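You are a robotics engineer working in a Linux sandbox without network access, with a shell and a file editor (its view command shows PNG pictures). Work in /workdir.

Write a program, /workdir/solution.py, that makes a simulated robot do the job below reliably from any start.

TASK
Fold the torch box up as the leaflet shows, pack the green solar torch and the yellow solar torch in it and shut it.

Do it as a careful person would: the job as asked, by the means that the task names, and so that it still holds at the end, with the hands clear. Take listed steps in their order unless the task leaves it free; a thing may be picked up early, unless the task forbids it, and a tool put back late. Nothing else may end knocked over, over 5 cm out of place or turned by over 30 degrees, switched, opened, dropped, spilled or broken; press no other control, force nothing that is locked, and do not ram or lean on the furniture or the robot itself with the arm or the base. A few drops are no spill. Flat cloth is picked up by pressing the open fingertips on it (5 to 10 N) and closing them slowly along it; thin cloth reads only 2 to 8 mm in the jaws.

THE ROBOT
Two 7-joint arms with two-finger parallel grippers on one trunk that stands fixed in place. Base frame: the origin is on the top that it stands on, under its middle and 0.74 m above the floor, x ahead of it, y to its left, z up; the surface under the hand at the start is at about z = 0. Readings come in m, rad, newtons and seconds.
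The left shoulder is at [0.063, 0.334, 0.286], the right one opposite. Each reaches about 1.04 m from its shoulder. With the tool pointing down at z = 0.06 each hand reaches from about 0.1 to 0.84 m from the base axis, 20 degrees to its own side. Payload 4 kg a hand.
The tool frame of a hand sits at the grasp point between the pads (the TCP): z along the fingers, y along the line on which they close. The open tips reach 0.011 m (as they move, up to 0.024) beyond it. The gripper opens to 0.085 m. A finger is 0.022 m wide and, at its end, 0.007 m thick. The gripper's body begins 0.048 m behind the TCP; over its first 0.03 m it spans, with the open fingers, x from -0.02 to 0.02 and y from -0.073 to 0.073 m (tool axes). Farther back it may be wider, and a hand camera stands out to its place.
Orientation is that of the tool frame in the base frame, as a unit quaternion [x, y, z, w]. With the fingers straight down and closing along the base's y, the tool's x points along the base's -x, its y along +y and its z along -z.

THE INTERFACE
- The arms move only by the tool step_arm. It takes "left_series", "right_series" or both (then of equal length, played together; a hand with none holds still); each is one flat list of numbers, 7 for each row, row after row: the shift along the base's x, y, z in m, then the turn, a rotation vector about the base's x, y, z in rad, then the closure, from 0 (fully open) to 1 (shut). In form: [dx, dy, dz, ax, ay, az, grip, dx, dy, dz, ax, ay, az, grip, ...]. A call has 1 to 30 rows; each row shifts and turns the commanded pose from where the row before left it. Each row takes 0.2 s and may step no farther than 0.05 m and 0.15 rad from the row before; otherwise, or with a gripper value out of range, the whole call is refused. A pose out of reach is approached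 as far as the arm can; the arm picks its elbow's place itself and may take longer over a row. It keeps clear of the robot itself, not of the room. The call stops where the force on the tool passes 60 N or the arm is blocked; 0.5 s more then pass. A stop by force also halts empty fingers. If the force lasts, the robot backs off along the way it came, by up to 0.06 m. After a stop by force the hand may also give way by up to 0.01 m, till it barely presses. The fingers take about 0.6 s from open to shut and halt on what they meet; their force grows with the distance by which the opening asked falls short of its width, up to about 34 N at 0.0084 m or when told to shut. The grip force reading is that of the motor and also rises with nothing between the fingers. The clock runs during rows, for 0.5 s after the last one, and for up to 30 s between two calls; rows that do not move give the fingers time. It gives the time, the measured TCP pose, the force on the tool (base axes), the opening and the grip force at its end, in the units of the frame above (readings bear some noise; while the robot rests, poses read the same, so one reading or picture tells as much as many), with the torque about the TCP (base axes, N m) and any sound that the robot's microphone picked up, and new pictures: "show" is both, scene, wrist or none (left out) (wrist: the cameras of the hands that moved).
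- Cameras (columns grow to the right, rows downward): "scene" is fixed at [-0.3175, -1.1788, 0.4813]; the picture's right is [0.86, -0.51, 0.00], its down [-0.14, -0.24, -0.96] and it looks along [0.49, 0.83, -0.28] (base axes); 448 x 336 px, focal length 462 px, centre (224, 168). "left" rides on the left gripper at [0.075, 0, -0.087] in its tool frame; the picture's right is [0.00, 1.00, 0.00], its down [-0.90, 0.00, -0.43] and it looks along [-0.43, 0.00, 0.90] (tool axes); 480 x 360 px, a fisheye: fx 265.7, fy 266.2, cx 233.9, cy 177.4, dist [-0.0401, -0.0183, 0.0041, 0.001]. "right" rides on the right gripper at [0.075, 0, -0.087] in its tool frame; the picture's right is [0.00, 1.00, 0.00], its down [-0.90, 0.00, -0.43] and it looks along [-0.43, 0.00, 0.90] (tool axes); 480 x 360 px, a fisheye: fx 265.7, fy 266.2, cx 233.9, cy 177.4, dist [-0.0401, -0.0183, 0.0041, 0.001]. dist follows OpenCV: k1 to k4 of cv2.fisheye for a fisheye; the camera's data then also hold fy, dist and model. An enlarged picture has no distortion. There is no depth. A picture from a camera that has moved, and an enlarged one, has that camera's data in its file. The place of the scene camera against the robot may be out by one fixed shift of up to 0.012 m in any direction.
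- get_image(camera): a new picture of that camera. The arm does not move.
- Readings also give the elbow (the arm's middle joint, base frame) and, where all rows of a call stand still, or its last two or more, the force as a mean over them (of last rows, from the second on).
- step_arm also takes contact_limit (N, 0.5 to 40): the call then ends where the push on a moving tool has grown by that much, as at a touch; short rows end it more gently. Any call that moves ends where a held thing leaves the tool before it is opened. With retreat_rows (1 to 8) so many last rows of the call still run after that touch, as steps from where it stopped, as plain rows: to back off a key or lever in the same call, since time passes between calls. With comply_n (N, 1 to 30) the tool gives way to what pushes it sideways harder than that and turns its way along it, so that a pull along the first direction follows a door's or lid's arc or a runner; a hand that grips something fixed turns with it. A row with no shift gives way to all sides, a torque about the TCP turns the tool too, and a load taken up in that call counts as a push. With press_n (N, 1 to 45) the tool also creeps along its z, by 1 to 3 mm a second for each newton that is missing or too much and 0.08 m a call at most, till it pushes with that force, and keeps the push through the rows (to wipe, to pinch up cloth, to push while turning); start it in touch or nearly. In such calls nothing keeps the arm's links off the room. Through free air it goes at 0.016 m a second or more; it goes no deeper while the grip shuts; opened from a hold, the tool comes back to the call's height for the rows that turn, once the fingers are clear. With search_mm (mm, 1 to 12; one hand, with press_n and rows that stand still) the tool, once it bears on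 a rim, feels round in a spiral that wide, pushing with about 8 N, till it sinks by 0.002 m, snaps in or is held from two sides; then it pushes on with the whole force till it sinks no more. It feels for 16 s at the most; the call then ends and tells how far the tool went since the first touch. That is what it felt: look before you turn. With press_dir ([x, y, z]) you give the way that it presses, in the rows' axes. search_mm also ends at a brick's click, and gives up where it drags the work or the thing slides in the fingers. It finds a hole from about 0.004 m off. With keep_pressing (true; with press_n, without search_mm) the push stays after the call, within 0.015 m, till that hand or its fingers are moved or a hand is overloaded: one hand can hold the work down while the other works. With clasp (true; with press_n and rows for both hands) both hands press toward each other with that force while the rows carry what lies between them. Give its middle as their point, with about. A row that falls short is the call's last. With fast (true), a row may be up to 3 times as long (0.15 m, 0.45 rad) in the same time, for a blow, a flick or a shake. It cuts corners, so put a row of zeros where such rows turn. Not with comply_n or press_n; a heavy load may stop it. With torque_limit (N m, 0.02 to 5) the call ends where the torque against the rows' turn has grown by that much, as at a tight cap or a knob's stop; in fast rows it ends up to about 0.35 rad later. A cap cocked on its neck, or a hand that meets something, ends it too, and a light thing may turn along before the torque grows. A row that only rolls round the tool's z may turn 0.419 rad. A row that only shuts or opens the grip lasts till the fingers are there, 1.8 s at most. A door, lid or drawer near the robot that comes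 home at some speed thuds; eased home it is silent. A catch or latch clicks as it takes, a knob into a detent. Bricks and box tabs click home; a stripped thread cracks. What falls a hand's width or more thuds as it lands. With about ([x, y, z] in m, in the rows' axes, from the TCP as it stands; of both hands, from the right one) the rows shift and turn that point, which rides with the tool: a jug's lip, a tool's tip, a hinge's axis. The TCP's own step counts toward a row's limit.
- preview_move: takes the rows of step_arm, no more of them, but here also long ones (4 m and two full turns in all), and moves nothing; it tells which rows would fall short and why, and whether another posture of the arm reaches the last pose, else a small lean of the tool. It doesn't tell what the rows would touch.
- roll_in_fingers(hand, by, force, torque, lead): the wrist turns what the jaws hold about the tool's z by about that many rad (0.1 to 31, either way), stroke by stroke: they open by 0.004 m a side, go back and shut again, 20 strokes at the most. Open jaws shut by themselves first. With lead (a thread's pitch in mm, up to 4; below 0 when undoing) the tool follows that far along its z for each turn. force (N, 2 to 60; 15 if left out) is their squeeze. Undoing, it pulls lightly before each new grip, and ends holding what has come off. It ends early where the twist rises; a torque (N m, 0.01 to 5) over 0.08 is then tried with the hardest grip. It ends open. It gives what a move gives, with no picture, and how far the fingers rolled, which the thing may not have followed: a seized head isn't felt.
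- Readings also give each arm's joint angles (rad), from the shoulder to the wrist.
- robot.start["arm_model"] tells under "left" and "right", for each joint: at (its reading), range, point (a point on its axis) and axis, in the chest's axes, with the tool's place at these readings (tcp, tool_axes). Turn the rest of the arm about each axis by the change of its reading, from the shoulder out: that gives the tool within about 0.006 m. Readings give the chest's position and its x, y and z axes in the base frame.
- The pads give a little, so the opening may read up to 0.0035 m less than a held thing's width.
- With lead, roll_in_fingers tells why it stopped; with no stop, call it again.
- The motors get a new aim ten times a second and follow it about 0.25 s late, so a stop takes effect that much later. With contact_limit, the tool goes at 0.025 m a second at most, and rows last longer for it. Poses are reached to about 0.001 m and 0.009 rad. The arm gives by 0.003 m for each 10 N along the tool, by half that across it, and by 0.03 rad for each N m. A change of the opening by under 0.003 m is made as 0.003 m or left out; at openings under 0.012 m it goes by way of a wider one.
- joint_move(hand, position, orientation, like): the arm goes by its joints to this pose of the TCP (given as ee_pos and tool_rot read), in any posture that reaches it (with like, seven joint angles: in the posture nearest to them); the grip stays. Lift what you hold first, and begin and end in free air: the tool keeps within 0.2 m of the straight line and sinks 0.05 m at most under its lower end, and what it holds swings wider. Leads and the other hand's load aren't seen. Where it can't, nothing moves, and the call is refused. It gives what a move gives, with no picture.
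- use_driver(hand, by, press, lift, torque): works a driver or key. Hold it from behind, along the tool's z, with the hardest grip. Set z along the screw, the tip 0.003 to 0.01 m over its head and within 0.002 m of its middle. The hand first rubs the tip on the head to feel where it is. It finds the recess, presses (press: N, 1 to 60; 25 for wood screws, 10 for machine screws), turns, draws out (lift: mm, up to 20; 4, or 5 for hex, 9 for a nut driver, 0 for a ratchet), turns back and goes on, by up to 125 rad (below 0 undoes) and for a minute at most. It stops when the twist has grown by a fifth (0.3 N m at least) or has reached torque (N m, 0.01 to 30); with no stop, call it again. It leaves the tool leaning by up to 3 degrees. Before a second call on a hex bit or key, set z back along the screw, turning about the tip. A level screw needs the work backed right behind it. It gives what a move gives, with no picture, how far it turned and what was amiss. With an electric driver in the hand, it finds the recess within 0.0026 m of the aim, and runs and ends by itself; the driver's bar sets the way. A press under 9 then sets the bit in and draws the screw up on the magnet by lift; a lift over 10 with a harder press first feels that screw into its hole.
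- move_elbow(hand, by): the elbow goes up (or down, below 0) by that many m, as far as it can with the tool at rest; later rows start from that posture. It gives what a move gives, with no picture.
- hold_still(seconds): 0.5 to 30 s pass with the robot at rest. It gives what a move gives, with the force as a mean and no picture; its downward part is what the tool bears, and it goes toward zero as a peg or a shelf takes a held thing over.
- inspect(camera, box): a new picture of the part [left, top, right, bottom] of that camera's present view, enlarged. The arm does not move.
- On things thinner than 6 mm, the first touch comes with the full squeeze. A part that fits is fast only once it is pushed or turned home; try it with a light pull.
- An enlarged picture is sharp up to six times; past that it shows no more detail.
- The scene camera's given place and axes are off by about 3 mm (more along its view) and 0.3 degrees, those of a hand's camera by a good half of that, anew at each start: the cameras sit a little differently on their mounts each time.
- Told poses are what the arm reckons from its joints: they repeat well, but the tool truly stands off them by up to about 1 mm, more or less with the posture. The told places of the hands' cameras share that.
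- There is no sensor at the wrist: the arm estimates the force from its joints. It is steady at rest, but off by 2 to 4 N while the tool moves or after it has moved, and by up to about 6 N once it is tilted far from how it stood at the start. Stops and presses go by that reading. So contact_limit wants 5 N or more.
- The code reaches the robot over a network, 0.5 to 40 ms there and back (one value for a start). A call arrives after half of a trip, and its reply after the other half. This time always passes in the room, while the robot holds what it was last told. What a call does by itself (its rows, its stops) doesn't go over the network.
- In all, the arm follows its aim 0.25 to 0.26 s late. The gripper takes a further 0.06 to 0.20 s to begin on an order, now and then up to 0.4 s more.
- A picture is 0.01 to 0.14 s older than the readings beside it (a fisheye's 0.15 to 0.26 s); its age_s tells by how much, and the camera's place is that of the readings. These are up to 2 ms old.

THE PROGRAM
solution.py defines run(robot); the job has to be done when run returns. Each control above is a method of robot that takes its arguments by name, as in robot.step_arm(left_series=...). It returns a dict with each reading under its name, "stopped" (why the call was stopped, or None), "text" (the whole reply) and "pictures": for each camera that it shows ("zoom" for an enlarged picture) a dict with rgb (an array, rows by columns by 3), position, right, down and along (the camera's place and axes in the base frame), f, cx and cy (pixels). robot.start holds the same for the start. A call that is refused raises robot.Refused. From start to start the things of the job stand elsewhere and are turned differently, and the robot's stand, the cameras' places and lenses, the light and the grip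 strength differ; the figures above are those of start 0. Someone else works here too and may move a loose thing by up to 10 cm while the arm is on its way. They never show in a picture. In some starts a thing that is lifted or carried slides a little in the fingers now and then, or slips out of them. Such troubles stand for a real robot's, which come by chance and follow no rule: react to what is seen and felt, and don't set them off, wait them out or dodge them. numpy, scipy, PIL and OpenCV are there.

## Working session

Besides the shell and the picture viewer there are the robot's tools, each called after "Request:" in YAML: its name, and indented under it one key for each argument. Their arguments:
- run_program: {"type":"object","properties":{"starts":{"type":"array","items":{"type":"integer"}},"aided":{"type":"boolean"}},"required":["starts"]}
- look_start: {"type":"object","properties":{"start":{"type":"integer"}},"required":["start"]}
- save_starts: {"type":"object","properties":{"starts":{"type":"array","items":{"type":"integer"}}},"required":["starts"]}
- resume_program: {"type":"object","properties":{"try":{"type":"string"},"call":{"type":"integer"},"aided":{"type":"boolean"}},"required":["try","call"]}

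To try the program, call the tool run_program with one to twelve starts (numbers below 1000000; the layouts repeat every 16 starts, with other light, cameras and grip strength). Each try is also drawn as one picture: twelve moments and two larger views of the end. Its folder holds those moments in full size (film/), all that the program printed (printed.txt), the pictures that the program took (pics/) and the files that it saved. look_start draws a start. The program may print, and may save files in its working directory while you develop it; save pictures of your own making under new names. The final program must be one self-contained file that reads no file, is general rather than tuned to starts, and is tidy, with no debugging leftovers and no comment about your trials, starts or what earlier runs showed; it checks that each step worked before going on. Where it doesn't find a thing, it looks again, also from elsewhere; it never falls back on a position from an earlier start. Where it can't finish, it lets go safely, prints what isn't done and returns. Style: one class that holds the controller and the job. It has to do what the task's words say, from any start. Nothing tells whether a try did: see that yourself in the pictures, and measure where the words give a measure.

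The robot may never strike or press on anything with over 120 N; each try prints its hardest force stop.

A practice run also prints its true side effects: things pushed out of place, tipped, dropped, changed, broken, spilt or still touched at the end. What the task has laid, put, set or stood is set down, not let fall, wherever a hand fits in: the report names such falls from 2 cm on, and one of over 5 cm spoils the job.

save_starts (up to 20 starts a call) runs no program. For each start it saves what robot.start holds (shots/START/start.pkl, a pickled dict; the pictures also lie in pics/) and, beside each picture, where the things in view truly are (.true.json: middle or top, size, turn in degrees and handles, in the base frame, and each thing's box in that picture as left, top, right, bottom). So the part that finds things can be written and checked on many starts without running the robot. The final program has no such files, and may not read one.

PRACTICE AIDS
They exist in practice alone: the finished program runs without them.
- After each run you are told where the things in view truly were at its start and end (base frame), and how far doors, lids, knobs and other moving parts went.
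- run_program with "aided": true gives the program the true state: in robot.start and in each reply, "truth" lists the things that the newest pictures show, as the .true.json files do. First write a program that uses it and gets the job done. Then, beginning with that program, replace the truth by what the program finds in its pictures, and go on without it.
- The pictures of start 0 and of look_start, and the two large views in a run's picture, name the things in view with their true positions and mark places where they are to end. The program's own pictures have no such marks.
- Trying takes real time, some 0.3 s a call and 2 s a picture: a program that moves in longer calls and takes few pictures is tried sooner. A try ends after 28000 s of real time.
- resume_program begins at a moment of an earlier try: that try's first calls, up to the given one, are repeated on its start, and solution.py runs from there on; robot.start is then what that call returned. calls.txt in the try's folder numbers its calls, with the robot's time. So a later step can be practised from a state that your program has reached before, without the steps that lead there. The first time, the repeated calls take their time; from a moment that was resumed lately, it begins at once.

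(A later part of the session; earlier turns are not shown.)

Request:
resume_program:
  try: "123_start269"
  call: 498
  aided: true

```text
start 269: the program ran to its end; ended at 1184 s after 81 calls; force stops 0; side effects: none; picture: runs/127_start269/film.png
truly, at the start (base frame, m): torch box middle [0.256, -0.193, 0.001], turned 161.0 degrees; green solar torch middle [0.195, -0.542, 0.024], turned 100.0 degrees; torch box inside top [0.255, -0.194, 0.002], turned 161.0 degrees; yellow solar torch middle [0.175, 0.198, 0.024], turned 79.0 degrees; torch box inner wall middle [0.316, -0.018, 0.001], turned to -0.0 degrees (shut 90.0, open 0.0); torch box wall top middle [0.305, -0.051, 0.001], turned to -0.0 degrees (shut 90.0, open 0.0); torch box front wall middle [0.293, -0.084, 0.001], turned to -0.0 degrees (shut 90.0, open 0.0); torch box left front ear middle [0.42, -0.134, 0.001], turned to -0.0 degrees (shut 90.0, open 0.0); torch box left side middle [0.385, -0.238, 0.001], turned to -0.0 degrees (shut 90.0, open 0.0); torch box right front ear middle [0.163, -0.045, 0.001], turned to -0.0 degrees (shut 90.0, open 0.0); torch box right side middle [0.127, -0.148, 0.001], turned to -0.0 degrees (shut 90.0, open 0.0); torch box left lid wing middle [0.299, -0.452, 0.001], turned to 0.0 degrees (shut 90.0, open 0.0); torch box left back ear middle [0.349, -0.341, 0.001], turned to 0.0 degrees (shut 90.0, open 0.0); torch box back wall middle [0.218, -0.302, 0.001], turned to -0.0 degrees (shut 90.0, open 0.0); torch box right back ear middle [0.091, -0.252, 0.001], turned to 0.0 degrees (shut 90.0, open 0.0); torch box lid flap middle [0.147, -0.509, 0.001], turned to -0.0 degrees (shut 90.0, open 0.0)
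truly, at the end (base frame, m): torch box middle [0.286, -0.069, 0.042], turned -179.0 degrees; green solar torch middle [0.198, -0.679, 0.024], turned -91.0 degrees; torch box inside top [0.286, -0.07, 0.042], turned -179.0 degrees; yellow solar torch middle [0.36, -0.681, 0.024], turned -1.0 degrees; torch box lid flap middle [0.29, -0.379, 0.025], turned to 56.6 degrees (shut 90.0, open 0.0); torch box lid middle [0.289, -0.284, 0.001], turned to -0.9 degrees (shut 90.0, open 0.0); torch box left lid wing middle [0.415, -0.287, 0.002], turned to 0.3 degrees (shut 90.0, open 0.0); solar lid middle [0.167, -0.95, 0.005], turned 90.0 degrees; torch box right lid wing middle [0.163, -0.29, 0.001], turned to 0.1 degrees (shut 90.0, open 0.0)
truly, parts that move: torch box inner wall turns from 90 (shut) to 0 (open) degrees: -0 at the start, -0 to 92.8 on the way, 92.8 at the end; torch box wall top turns from 90 (shut) to 0 (open) degrees: -0 at the start, -0 to 86.6 on the way, 86.5 at the end; torch box front wall turns from 90 (shut) to 0 (open) degrees: -0 at the start, -0 to 89.6 on the way, 89.6 at the end; torch box left front ear turns from 90 (shut) to 0 (open) degrees: -0 at the start, -0 to 89.6 on the way, 89.6 at the end; torch box left side turns from 90 (shut) to 0 (open) degrees: -0 at the start, -0 to 90 on the way, 89.9 at the end; torch box right front ear turns from 90 (shut) to 0 (open) degrees: -0 at the start, -0 to -0 on the way, -0 at the end; torch box right side turns from 90 (shut) to 0 (open) degrees: -0 at the start, -0 to 89.1 on the way, 89.1 at the end; torch box left lid wing turns from 90 (shut) to 0 (open) degrees: 0 at the start, 0 to 0.3 on the way, 0.3 at the end
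Not done: stop, and the steps after that are left.
```

```bash
cd /workdir && grep -v twist runs/127_start269/log.txt | cut -c1-250
```

```text
tilt 15 0.002
tilt 31 0.002
tilt 47 0.002
tilt 62 0.002
  #537 see1 (0.287,-0.059,-179.4) err(0.1,10.2,0.6) tilt 30 floor=28/None fw=90/90 wt=90/86 iw=90/93 bw=0/31 rs=89/89 rbe=87/89 ls=89/90 lbe=87/89 ag 0.985 st 0.000 F3
498-537 raise the back wall: r30 tries 1 t=1092
   [560] pry 0.6/-1.5 1.1 2.6 4.0 3.8
  #571 see1 (0.287,-0.059,-179.4) err(0.7,9.9,-0.4) tilt 30 floor=30/None flap=57/57 ag 0.979 st 0.000 F13
537-571 crease the flap: r30 tries 1 t=1172
!! Not done: stop, and the steps after that are left.
```

```bash
cd /workdir && ls && cat mk.sh && wc -l src/*.py && ls dev
```

```text
__pycache__
a.png
b.png
dev
dump.py
gripview.py
lg.sh
m_scene.png
main.py
main2.py
mk.sh
mont.py
montage.py
ortho.py
pics
res.sh
runs
shots
solution.py
src
start0
topdown.py
tv.py
#!/bin/bash
cd /workdir; cat src/*.py > main2.py; cat main2.py "$@" > solution.py
python3 -m py_compile solution.py
  455 src/a_head.py
  249 src/b_motion.py
  182 src/c_look.py
  263 src/d_plan.py
  567 src/e_steps.py
 1716 total
aid.py
card.py
col.py
cs.py
cs2.py
cs3.py
d.py
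dump.py
e1.py
e2.py
e3.py
e4.py
e5.py
e6.py
e7.py
ed.py
lib.py
main_v1.py
main_v7.py
map8.py
off.py
rnd.py
rooms.py
rs.sh
sim.py
src_v2
src_v3
src_v4
src_v5
src_v6
src_v7
src_v8
src_v8a
src_v9
src_v9a
st.py
st2.py
survey.py
t1.py
t2.py
t3.py
t4.py
t5.py
t6.py
tg.py
vt.py
w.py
worlds.pkl
worlds.py
x.py
```

```bash
cd /workdir && cp -r src dev/src_v10 && cat src/a_head.py
```

```text
"""Fold the torch box, pack the two solar torches in it and shut it."""
import collections
import contextlib
import functools
import itertools
import re

import cv2
import numpy as np
from scipy.ndimage import minimum_filter
from scipy.spatial import cKDTree
from scipy.spatial.transform import Rotation

HANDS = ("left", "right")
UP = np.array([0.0, 0.0, 1.0])

# The blank, in m. u runs across it and v along it toward the lid, both from the middle of its floor.
CARD = 0.002
SIDE_U, WING_U, END_V, EAR_V, FLAP_V = 0.1037, 0.100, 0.082, 0.080, 0.305
WALL, FRONT, LID, FLAP, WING = 0.066, 0.135, 0.157, 0.058, 0.059
# The share of its bend that a crease keeps.
SET = 0.57
SIDES, ENDS = {1: "right", -1: "left"}, {-1: "front", 1: "back"}
ROCKERS = {"floor": "back wall", "back wall": "floor"}
# Where a finger can push the right half of the flat blank: u, v and the heading of the push.
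RIM = ((0.1695, 0, 180), (0.1685, 0.1, 180), (0.1685, -0.1, 180), (0.159, 0.247, 180), (0.1, -0.185, 180),
       (0.09, 0.335, 180), (0.132, -0.1395, 90), (0.02, -0.217, 90), (0.07, 0.363, -90))

# The torch's cross sections, in m: place along it toward the head, half width, half height, height of the middle.
TORCH = ((-0.0855, 0.020, 0.014, 0.014), (0.036, 0.022, 0.017, 0.025),
         (0.066, 0.029, 0.029, 0.029), (0.0855, 0.030, 0.030, 0.030))
SOLAR_CELL = ((-0.058, 0.012, 0.0355), (0.0275, 0.012, 0.042), (0.0275, -0.012, 0.042), (-0.058, -0.012, 0.0355))
TORCH_GRIP = np.array([-0.014, 0.0, 0.029])
TABLE_HALF, TABLE_GREEN = np.array([0.349, 0.599]), np.array([0.555, 1.0, 0.85])

# The arm and the hand, in m.
UPPER_ARM, FOREARM, WRIST = 0.4208, 0.3143, 0.3095
TIP, PAD_HALF, PAD_THICK, OPENING = 0.0237, 0.011, 0.0075, 0.085
# The hand as balls: x, y, y for each m of opening, z, z for full closure, radius. The first three are its camera.
HAND = np.array([[0.08, 0, 0, -0.1, 0, 0.028], [0.055, 0.025, 0, -0.172, 0, 0.025], [0.055, -0.025, 0, -0.172, 0, 0.025],
                 [0, 0, 0, -0.055, 0, 0.022], [0, 0, 0, -0.09, 0, 0.04], [0, 0, 0, -0.125, 0, 0.041]]
                + [[0, side * y, side * spread, z, closing, radius] for side in (1, -1) for y, spread, z, closing, radius in
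                   ((0.002, 0.5, 0.0, 0.012, 0.012), (0.003, 0.5, -0.017, 0.012, 0.013), (0.015, 0.5, -0.036, 0.01, 0.018),
                    (0.031, 0.3, -0.058, 0.014, 0.02), (0.046, 0.075, -0.08, 0.018, 0.02))])
ARM_BALLS = 20
# What the balls of upper arm and forearm grow by toward the other arm, since the elbow picks its own place.
BERTH = np.outer(np.interp(range(ARM_BALLS + len(HAND)), (0, 4, 9, 16), (0.005, 0.03, 0.03, 0)), [0, 0, 0, 1])

# Where the left hand looks from (the right one from opposite): x, y and the heading of its camera.
NEAR_STATIONS = ((0.3, 0.55, 0), (0.28, 0.52, 90), (0.3, 0.13, 0), (0.26, 0.08, -90), (0.24, 0.1, 180))
FAR_STATIONS = ((0.45, 0.3, 0), (0.14, 0.62, 90), (-0.12, 0.58, 90), (-0.22, 0.42, 180))
# Where the box is best worked on: x, and how far from the robot's middle the way that its lid points.
TRAY_STATION, LID_STATION = (0.27, 0.06), (0.245, -0.145)
HOVER, LIFT, SCANT, AMPLE = 0.07, 0.09, 0.004, 0.03
ATTEMPTS = 8
POSE_SPREAD = {"x": 0.02, "y": 0.02, "yaw": 5.0}
# The grid on which drags round corners are sought, and how many of its steps a new grasp is worth.
GRID, REGRASP = np.array([0.02, 0.025, 12.0]), 12

Plan = collections.namedtuple("Plan", "room hand stroke pin filled")


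class Trouble(Exception):
    """A step did not go as planned."""


# ---------------------------------------------------------------------- geometry

def unit(v):
    v = np.asarray(v, float)
    return v / (np.linalg.norm(v, axis=-1, keepdims=True) + 1e-12)


def turn(axis, degrees):
    return cv2.Rodrigues(unit(axis) * np.radians(degrees))[0]


def heading(degrees):
    return np.array([np.cos(np.radians(degrees)), np.sin(np.radians(degrees)), 0.0])


def bearing(v):
    return np.degrees(np.arctan2(v[..., 1], v[..., 0]))


def wrap(degrees):
    return (degrees + 180.0) % 360.0 - 180.0


def raised(outward, degrees):
    """A level direction, tilted up."""
    return np.cos(np.radians(degrees)) * outward + np.sin(np.radians(degrees)) * UP


def downward(camera, lean=0.0, toward=None):
    """Tool axes with the fingers down and the camera on the given side, the wrist leaning over."""
    x, y = unit(camera[:2])
    axes = np.array([[x, y, 0.0], [y, -x, 0.0], [0.0, 0.0, -1.0]])
    return turn([-toward[1], toward[0], 0], lean) @ axes if lean else axes


def tip_reach(opening):
    """How far the fingertips stand out beyond the TCP."""
    return TIP + 0.93 * (np.sqrt(0.0568 ** 2 - (opening / 2 - 0.0052) ** 2) - 0.0566)


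def shifted(keys, by):
    return [(position + by, axes, grip) for position, axes, grip in keys]


def other(hand):
    return HANDS[1 - HANDS.index(hand)]


def balls(start, end, radius, count):
    """A row of balls, each as x, y, z, radius. The ends may be stacks of points."""
    centres = np.linspace(start, end, count, axis=-2)
    return np.concatenate([centres, np.full(centres.shape[:-1] + (1,), radius)], axis=-1)


def gap(a, b):
    """The least distance from each set of balls in a to the balls b."""
    square = (a[..., :3] ** 2).sum(-1)[..., None] + (b[:, :3] ** 2).sum(1) - 2 * a[..., :3] @ b[:, :3].T
    return (np.sqrt(np.maximum(square, 0)) - a[..., 3:] - b[:, 3]).min(axis=(-1, -2))


def clearance(a, cloud):
    """The least distance from each set of balls in a to a cloud of points, told up to 0.06 m at least."""
    return (np.minimum(cloud.query(a[..., :3], distance_upper_bound=0.12)[0], 0.12) - a[..., 3]).min(axis=-1, initial=0.12)


def specks(points):
    """Points as balls of no size."""
    return np.column_stack([points, np.zeros(len(points))])


# ---------------------------------------------------------------------- the things' shapes
# A thing is a dict: x, y and yaw, and for the box the angle of each crease that is bent.
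# The angles of its floor and back wall are to the table: the empty box can rest on either.

def rim(corners):
    """Points about 0.01 m apart round a polygon."""
    corners = np.array(corners, float)
    return np.vstack([np.linspace(a, b, int(np.linalg.norm(b - a) / 0.01) + 1, endpoint=False)
                      for a, b in zip(corners, np.roll(corners, -1, axis=0))])


@functools.cache
def panels():
    """For each panel of the blank: its parent, a point of their crease, the crease's axis and its rim."""
    def mirrored(*half):
        return [*half, *((-u, v) for u, v in reversed(half))]

    side = ((103.7, -80), (169.5, -80), (169.5, 80), (103.7, 80))
    ear = ((105, 80), (168.5, 80), (168.5, 120), (158.5, 139.5), (105, 139.5))
    wing = ((100, 153), (112, 155.5), (123, 163), (136, 178), (148, 196), (159, 217), (159, 277), (100, 300))
    table = {"floor": (None, (0, -1), mirrored((103.7, 82), (103.7, -82))),
             "front wall": ("floor", (0, -1), mirrored((103.5, -82), (103.5, -148))),
             "wall top": ("front wall", (0, -1), mirrored((102, -148), (102, -153))),
             "inner wall": ("wall top", (0, -1), mirrored((101, -153), (98, -217))),
             "back wall": (None, (0, 1), mirrored((103.5, 82), (103.5, 148))),
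             "lid": ("back wall", (0, 1), mirrored((100, 148), (100, 305))),
             "flap": ("lid", (0, 1), mirrored((95.5, 305), (84, 363)))}
    for s, name in SIDES.items():
        table[f"{name} side"] = ("floor", (s, 0), [(s * u, v) for u, v in side])
        table[f"{name} wing"] = ("lid", (s, 0), [(s * u, v) for u, v in wing])
        for e, end in ENDS.items():
            table[f"{name} {end} ear"] = (f"{name} side", (0, e), [(s * u, e * v) for u, v in ear])
    return {name: (parent, np.r_[outline[0], 0] / 1000, np.array([way[1], -way[0], 0.0]),
                   rim([(u / 1000, v / 1000, 0) for u, v in outline]))
            for name, (parent, way, outline) in table.items()}


def place(thing):
    return np.array([thing["x"], thing["y"], 0.0])


def pose_of(thing):
    return np.array([thing[key] for key in POSE_SPREAD])


def posed(pose):
    return {"x": pose[0], "y": pose[1], "yaw": wrap(pose[2])}


def spins(poses):
    return Rotation.from_euler("z", poses[:, 2:], degrees=True).as_matrix()


def carried(points, poses):
    """For each pose (x, y, yaw) of a thing, where the points lie that are given for it at the origin."""
    return points @ spins(poses).transpose(0, 2, 1) + poses[:, None] * [1, 1, 0]


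def grid_steps(poses, pose):
    """By how many steps of the grid the poses differ from one pose, in x, y and yaw."""
    return abs(np.column_stack([poses[:, :2] - pose[:2], wrap(poses[:, 2] - pose[2])])) / GRID


def card_frames(box):
    """For each panel, the turn and shift that take it from the flat blank to where it is."""
    frames = {None: (turn(UP, box["yaw"]), place(box) + CARD / 2 * UP)}
    for name, (parent, crease, axis, _) in panels().items():
        axes, origin = frames[parent]
        spin = turn(axis, box[name]) if box.get(name) else np.eye(3)
        frames[name] = axes @ spin, origin + axes @ (crease - spin @ crease)
    return frames


def card_faces(box):
    frames = card_frames(box)
    return [panel[3] @ frames[name][0].T + frames[name][1] for name, panel in panels().items()]


def torch_frame(torch):
    """The turn and shift that take a torch to where it lies; it has a tilt if one of its ends rests on something."""
    tilt = torch.get("tilt", 0.0)
    return turn(UP, torch["yaw"]) @ turn([0, -1, 0], tilt), place(torch) + TORCH[-1][0] * abs(np.sin(np.radians(tilt))) * UP


def torch_faces(torch):
    (axes, origin), around = torch_frame(torch), np.radians(np.arange(0, 360, 30))
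    rings = np.array([np.column_stack([np.full(12, x), wide * np.cos(around), z + high * np.sin(around)])
                      for x, wide, high, z in TORCH]) @ axes.T + origin
    return [rings[0], rings[-1]] + [np.r_[rings[:, i - 1], rings[::-1, i]] for i in range(12)]


def cell_faces(torch):
    axes, origin = torch_frame(torch)
    return [rim(SOLAR_CELL) @ axes.T + origin]


def leaflet_faces(leaflet):
    """A sheet that leans back from its lower edge."""
    corners = [(-0.21, 0, 0), (0.21, 0, 0), (0.21, 0.153, 0.265), (-0.21, 0.153, 0.265)]
    return [rim(corners) @ turn(UP, leaflet["yaw"]).T + place(leaflet)]


def table_faces(table):
    return [np.array([(1, 1, 0), (1, -1, 0), (-1, -1, 0), (-1, 1, 0)]) * [*TABLE_HALF, 0] @ turn(UP, table["yaw"]).T + place(table)]


def covering(faces, rounds=5):
    """Points all over the faces."""
    return np.vstack([face + (face.mean(0) - face) * i / rounds for face in faces for i in range(rounds)])


def torch_points(torch):
    return np.vstack([rim(face)[::2] for face in torch_faces(torch)[::2]])


# ---------------------------------------------------------------------- pictures
# A view is a dict: a fisheye's place, axes and lens, and for each kind of thing a map of the picture
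# that holds 1 where it shows, -1 where it does not, and 0 where something may hide it.

def bend(view, angle):
    return angle * np.polyval([*view["dist"][::-1], 1.0], np.minimum(angle, 1.2) ** 2)


def project(view, points):
    local = (points - view["position"]) @ view["axes"]
    angle = np.arctan2(np.hypot(local[..., 0], local[..., 1]), local[..., 2])
    return view["centre"] + view["focal"] * unit(local[..., :2]) * bend(view, angle)[..., None]


def rays(view, pixels):
    flat = (pixels - view["centre"]) / view["focal"]
    angles = np.linspace(0, 1.5, 150)
    angle = np.interp(np.linalg.norm(flat, axis=-1, keepdims=True), bend(view, angles), angles)
    return np.concatenate([unit(flat) * np.sin(angle), np.cos(angle)], axis=-1) @ view["axes"].T


def hidden(eye, directions, screen):
    """Which of the directions from the eye meet one of the balls."""
    offsets = screen[:, :3] - eye
    square = (offsets ** 2).sum(1) - screen[:, 3] ** 2
    return (directions @ offsets[square > 0].T > np.sqrt(square[square > 0])).any(axis=-1)


def sample(image, pixels):
    return cv2.remap(image.astype(np.float32), pixels.astype(np.float32), None, cv2.INTER_LINEAR)


def silhouette(view, faces):
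    pixels = np.round(16 * project(view, np.vstack(faces))).astype(np.int32)
    mask, first = np.zeros(view["card"].shape, np.uint8), 0
    for face in faces:
        cv2.fillPoly(mask, [pixels[first:first + len(face)]], 1, shift=4)
        first += len(face)
    return mask


def hsv(rgb):
    return cv2.cvtColor(cv2.GaussianBlur(rgb.astype(np.float32) / 255, (0, 0), 0.7), cv2.COLOR_RGB2HSV).transpose(2, 0, 1)


def filtered(mask, operation, size):
    return cv2.morphologyEx(mask.astype(np.uint8), operation, np.ones((size, size))) > 0


def colour_casts(rgb):
    """What each of the table's pixels in a picture says about the camera's gains for red, green and blue."""
    hue, colour, light = hsv(rgb)
    table = rgb[(hue > 120) & (hue < 190) & (colour > 0.15) & (light > 0.3)][::50]
    return table / table[:, 1:2] / TABLE_GREEN


def colour_maps(rgb, cast, covered):
    (hue, colour, light), glare = hsv(rgb / cast), hsv(rgb)[2] > 0.97
    dark = filtered(light < 0.17, cv2.MORPH_DILATE, 3)
    card = (hue > 15) & (hue < np.where(glare, 80, 50)) & (colour > 0.2) & (colour < 0.62)
    table = (hue > 135) & (hue < 180) & (colour > 0.2) & (light > 0.24)
    yellow = (hue > 44) & (hue < 75) & (colour > np.where(hue > 53, 0.45, 0.62))
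    green = (hue > 75) & (hue < 135) & (colour > 0.52)
    torch = (yellow | green) & ~dark
    near_torch = filtered(filtered(torch, cv2.MORPH_OPEN, 3), cv2.MORPH_DILATE, 9)
    paper = (colour < 0.17) & (light > 0.72)
    # Card in the table's green light does not speak against card, nor does what the card or a torch encloses.
    shaded = filtered((hue >= 50) & (hue < 100) & (colour > 0.2), cv2.MORPH_OPEN, 5)
    rest = ~filtered(card, cv2.MORPH_CLOSE, 7) & ~near_torch & ~shaded
    _, labels, stats, _ = cv2.connectedComponentsWithStats(rest.astype(np.uint8))
    kinds = {"card": (card & ~near_torch & ~dark, rest & ~dark & (stats[labels, cv2.CC_STAT_AREA] > 3000)),
             "table": (table, ~table & ~card & ~near_torch & ~paper),
             "torch": (torch, card & (hue < 46) & (light > 0.3) & ~dark | table),
             "cell": ((light < 0.25) & ~torch, torch | table | card & ~dark),
             "green": (green & ~dark, yellow & ~dark), "paper": (paper, table)}
    return {kind: (yes.astype(np.int8) - no) * ~covered for kind, (yes, no) in kinds.items()}


def charted(views):
    """What most of the views show at each point of the table's plane, as a view from far overhead."""
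    cells = np.mgrid[-0.7:0.9:0.004, -1:1:0.004, 0:1][..., 0].transpose(1, 2, 0)
    pixels = [project(view, cells) for view in views]
    chart = {"cells": cells, "position": np.array([0, 0, 100.0]), "axes": np.array([[0, 1, 0], [1, 0, 0], [0, 0, -1.0]]),
             "centre": np.array([1, 0.7]) / 0.004, "focal": 100 / 0.004, "dist": []}
    for kind in ("card", "table", "torch", "paper"):
        chart[kind] = np.clip(sum(sample(view[kind], p) for view, p in zip(views, pixels)).round(), -1, 1).astype(np.int8)
    chart["table"][chart["table"] < 0] = -5
    return chart


def overlap(views, kind, faces):
    """By how many pixels those that bear the faces out outnumber those that speak against them."""
    return sum(int((silhouette(view, faces).view(np.int8) * view[kind]).sum(dtype=np.int32)) for view in views)


def agreement(views, kind, faces):
    """The share of the telling pixels that bear the faces out, and the number of those that do."""
    seen = np.concatenate([view[kind][silhouette(view, faces) > 0] for view in views])
    return (seen > 0).sum() / max((seen != 0).sum(), 1), (seen > 0).sum()


def strays(views, faces):
    """The number of pixels of card that hang together with the faces but lie well outside them."""
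    count = 0
    for view in views:
        model = silhouette(view, faces)
        labels = cv2.connectedComponents(filtered(view["card"] > 0, cv2.MORPH_OPEN, 5).astype(np.uint8))[1]
        count += (np.isin(labels, labels[(model > 0) & (labels > 0)]) & ~filtered(model, cv2.MORPH_DILATE, 9)).sum()
    return count


def settle(views, kind, shape, starts, step, finest, creases=()):
    """Shift, turn and bend a thing, from each of the starts, till it covers its colour best."""
    best = None
    for thing in starts:
        score, size = overlap(views, kind, shape(thing)), step
        while size >= finest:
            before = score
            for key, by in itertools.product((0, 90, "yaw", *creases), (size, -size)):
                trial = {**thing, **({key: thing[key] + 400 * by} if key in thing else
                                     posed(pose_of(thing) + by * heading(thing["yaw"] + key)))}
                trial_score = overlap(views, kind, shape(trial))
                if trial_score > score + 60 * (key in creases):
                    thing, score = trial, trial_score
            size /= 1 if score > before else 2
        if best is None or score > best[0]:
            best = score, thing
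    return {**best[1], "yaw": wrap(best[1]["yaw"])}


def fit_torch(views, torch):
    """Settle a torch by its colour and then, more finely, by its solar cell if that is in sight."""
    torch = settle(views, "torch", torch_faces, [torch], 0.008, 0.001)
    finer = settle(views, "cell", cell_faces, [torch], 0.008, 0.0005)
    share, pixels = agreement(views, "cell", cell_faces(finer))
    return finer if share > 0.85 and pixels > 400 and np.linalg.norm(place(finer) - place(torch)) < 0.016 else torch


def slide_in_fingers(view, goal):
    """By how much a torch that is held over its goal has slid along itself; nothing if its solar cell does not tell."""
    cell = cell_faces(goal)[0] + LIFT * UP
    slid = max(np.outer(np.arange(-0.04, 0.04, 0.001), heading(goal["yaw"])), key=lambda by: overlap([view], "cell", [cell + by]))
    share, pixels = agreement([view], "cell", [cell + slid])
    return slid * (share > 0.9 and pixels > 1500)


def has_moved(view, box):
    """Whether a view shows the box clearly elsewhere."""
    seen = settle([view], "card", card_faces, [box], 0.032, 0.004)
    gain = overlap([view], "card", card_faces(seen)) - overlap([view], "card", card_faces(box))
    return gain > 3000 and grid_steps(pose_of(seen)[None], pose_of(box)).max() > 0.35


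def remounted(view, change):
    """The view with its camera shifted and turned a little, in the camera's own axes."""
    return {**view, "position": view["position"] + view["axes"] @ change[:3],
            "axes": view["axes"] @ cv2.Rodrigues(np.array(change[3:], float))[0]}


def edge_offsets(view, faces, reach):
    """Along the model's outline: which rim points lie on it, its normals, and how far out the card's edge shows."""
    points = project(view, np.vstack(faces))
    ahead = project(view, np.vstack([np.roll(face, -1, axis=0) for face in faces]))
    index = np.tile(np.arange(len(points)), 2)
    normals = unit(np.r_[ahead - points, points - ahead])[:, ::-1] * [1, -1]
    steps = np.arange(-reach, reach + 1)
    lines = ((points + ahead) / 2)[index, None] + steps[:, None] * normals[:, None]
    model, seen = sample(silhouette(view, faces), lines), sample(view["card"], lines)
    good = ((model[:, steps < -1] > 0.5).all(1) & (model[:, steps > 1] < 0.5).all(1)
            & (sample(view["card"] != 0, lines) > 0.9).all(1) & (seen[:, 0] > 0.9) & (seen[:, -1] < -0.9))
    return index[good], normals[good], seen[good].sum(1) / 2


def fit_card(views, box, spreads, mount_spread=1e-6):
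    """Lay the model's outline on the card's edges. Returns the box and a correction for each hand's camera."""
    def middles(values):
        return np.vstack([(face + np.roll(face, -1, axis=0)) / 2 for face in card_faces(values)])

    def moved(change):
        return {**box, **{key: box[key] + change[i] for i, key in enumerate(spreads)}}

    mounts = {hand: slice(len(spreads) + 6 * i, len(spreads) + 6 * i + 6) for i, hand in enumerate(HANDS)}
    scale = np.r_[list(spreads.values()), np.tile(np.repeat([1.0, 1.7], 3), 2) * mount_spread, 0.5]
    change = np.zeros(len(scale))
    for reach in (12, 8, 5, 5):
        points = middles(moved(change))
        nudged = [middles(moved(change + nudge)) for nudge in 0.01 * np.diag(scale)[:len(spreads)]]
        rows, errors = [np.eye(len(scale))], [-change / scale]
        for told in views:
            mount = mounts[told["hand"]]
            view = remounted(told, change[mount])
            index, normals, offsets = edge_offsets(view, card_faces(moved(change)), reach)
            pixels = project(view, points[index])
            slopes = np.zeros((len(scale), len(index), 2))
            slopes[:len(spreads)] = [project(view, p[index]) - pixels for p in nudged]
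            slopes[mount] = [project(remounted(view, nudge), points[index]) - pixels for nudge in 0.01 * np.diag(scale[mount])]
            slopes[-1] = 0.01 * scale[-1] * normals
            offsets = offsets - change[-1]
            weights = 0.7 / np.sqrt(1 + (5 * offsets / reach) ** 2)
            rows.append(100 * (slopes * normals).sum(2).T * weights[:, None])
            errors.append(offsets * weights)
        change += scale * np.linalg.lstsq(np.vstack(rows), np.concatenate(errors), rcond=None)[0]
    return moved(change), {hand: change[mount] for hand, mount in mounts.items()}
```

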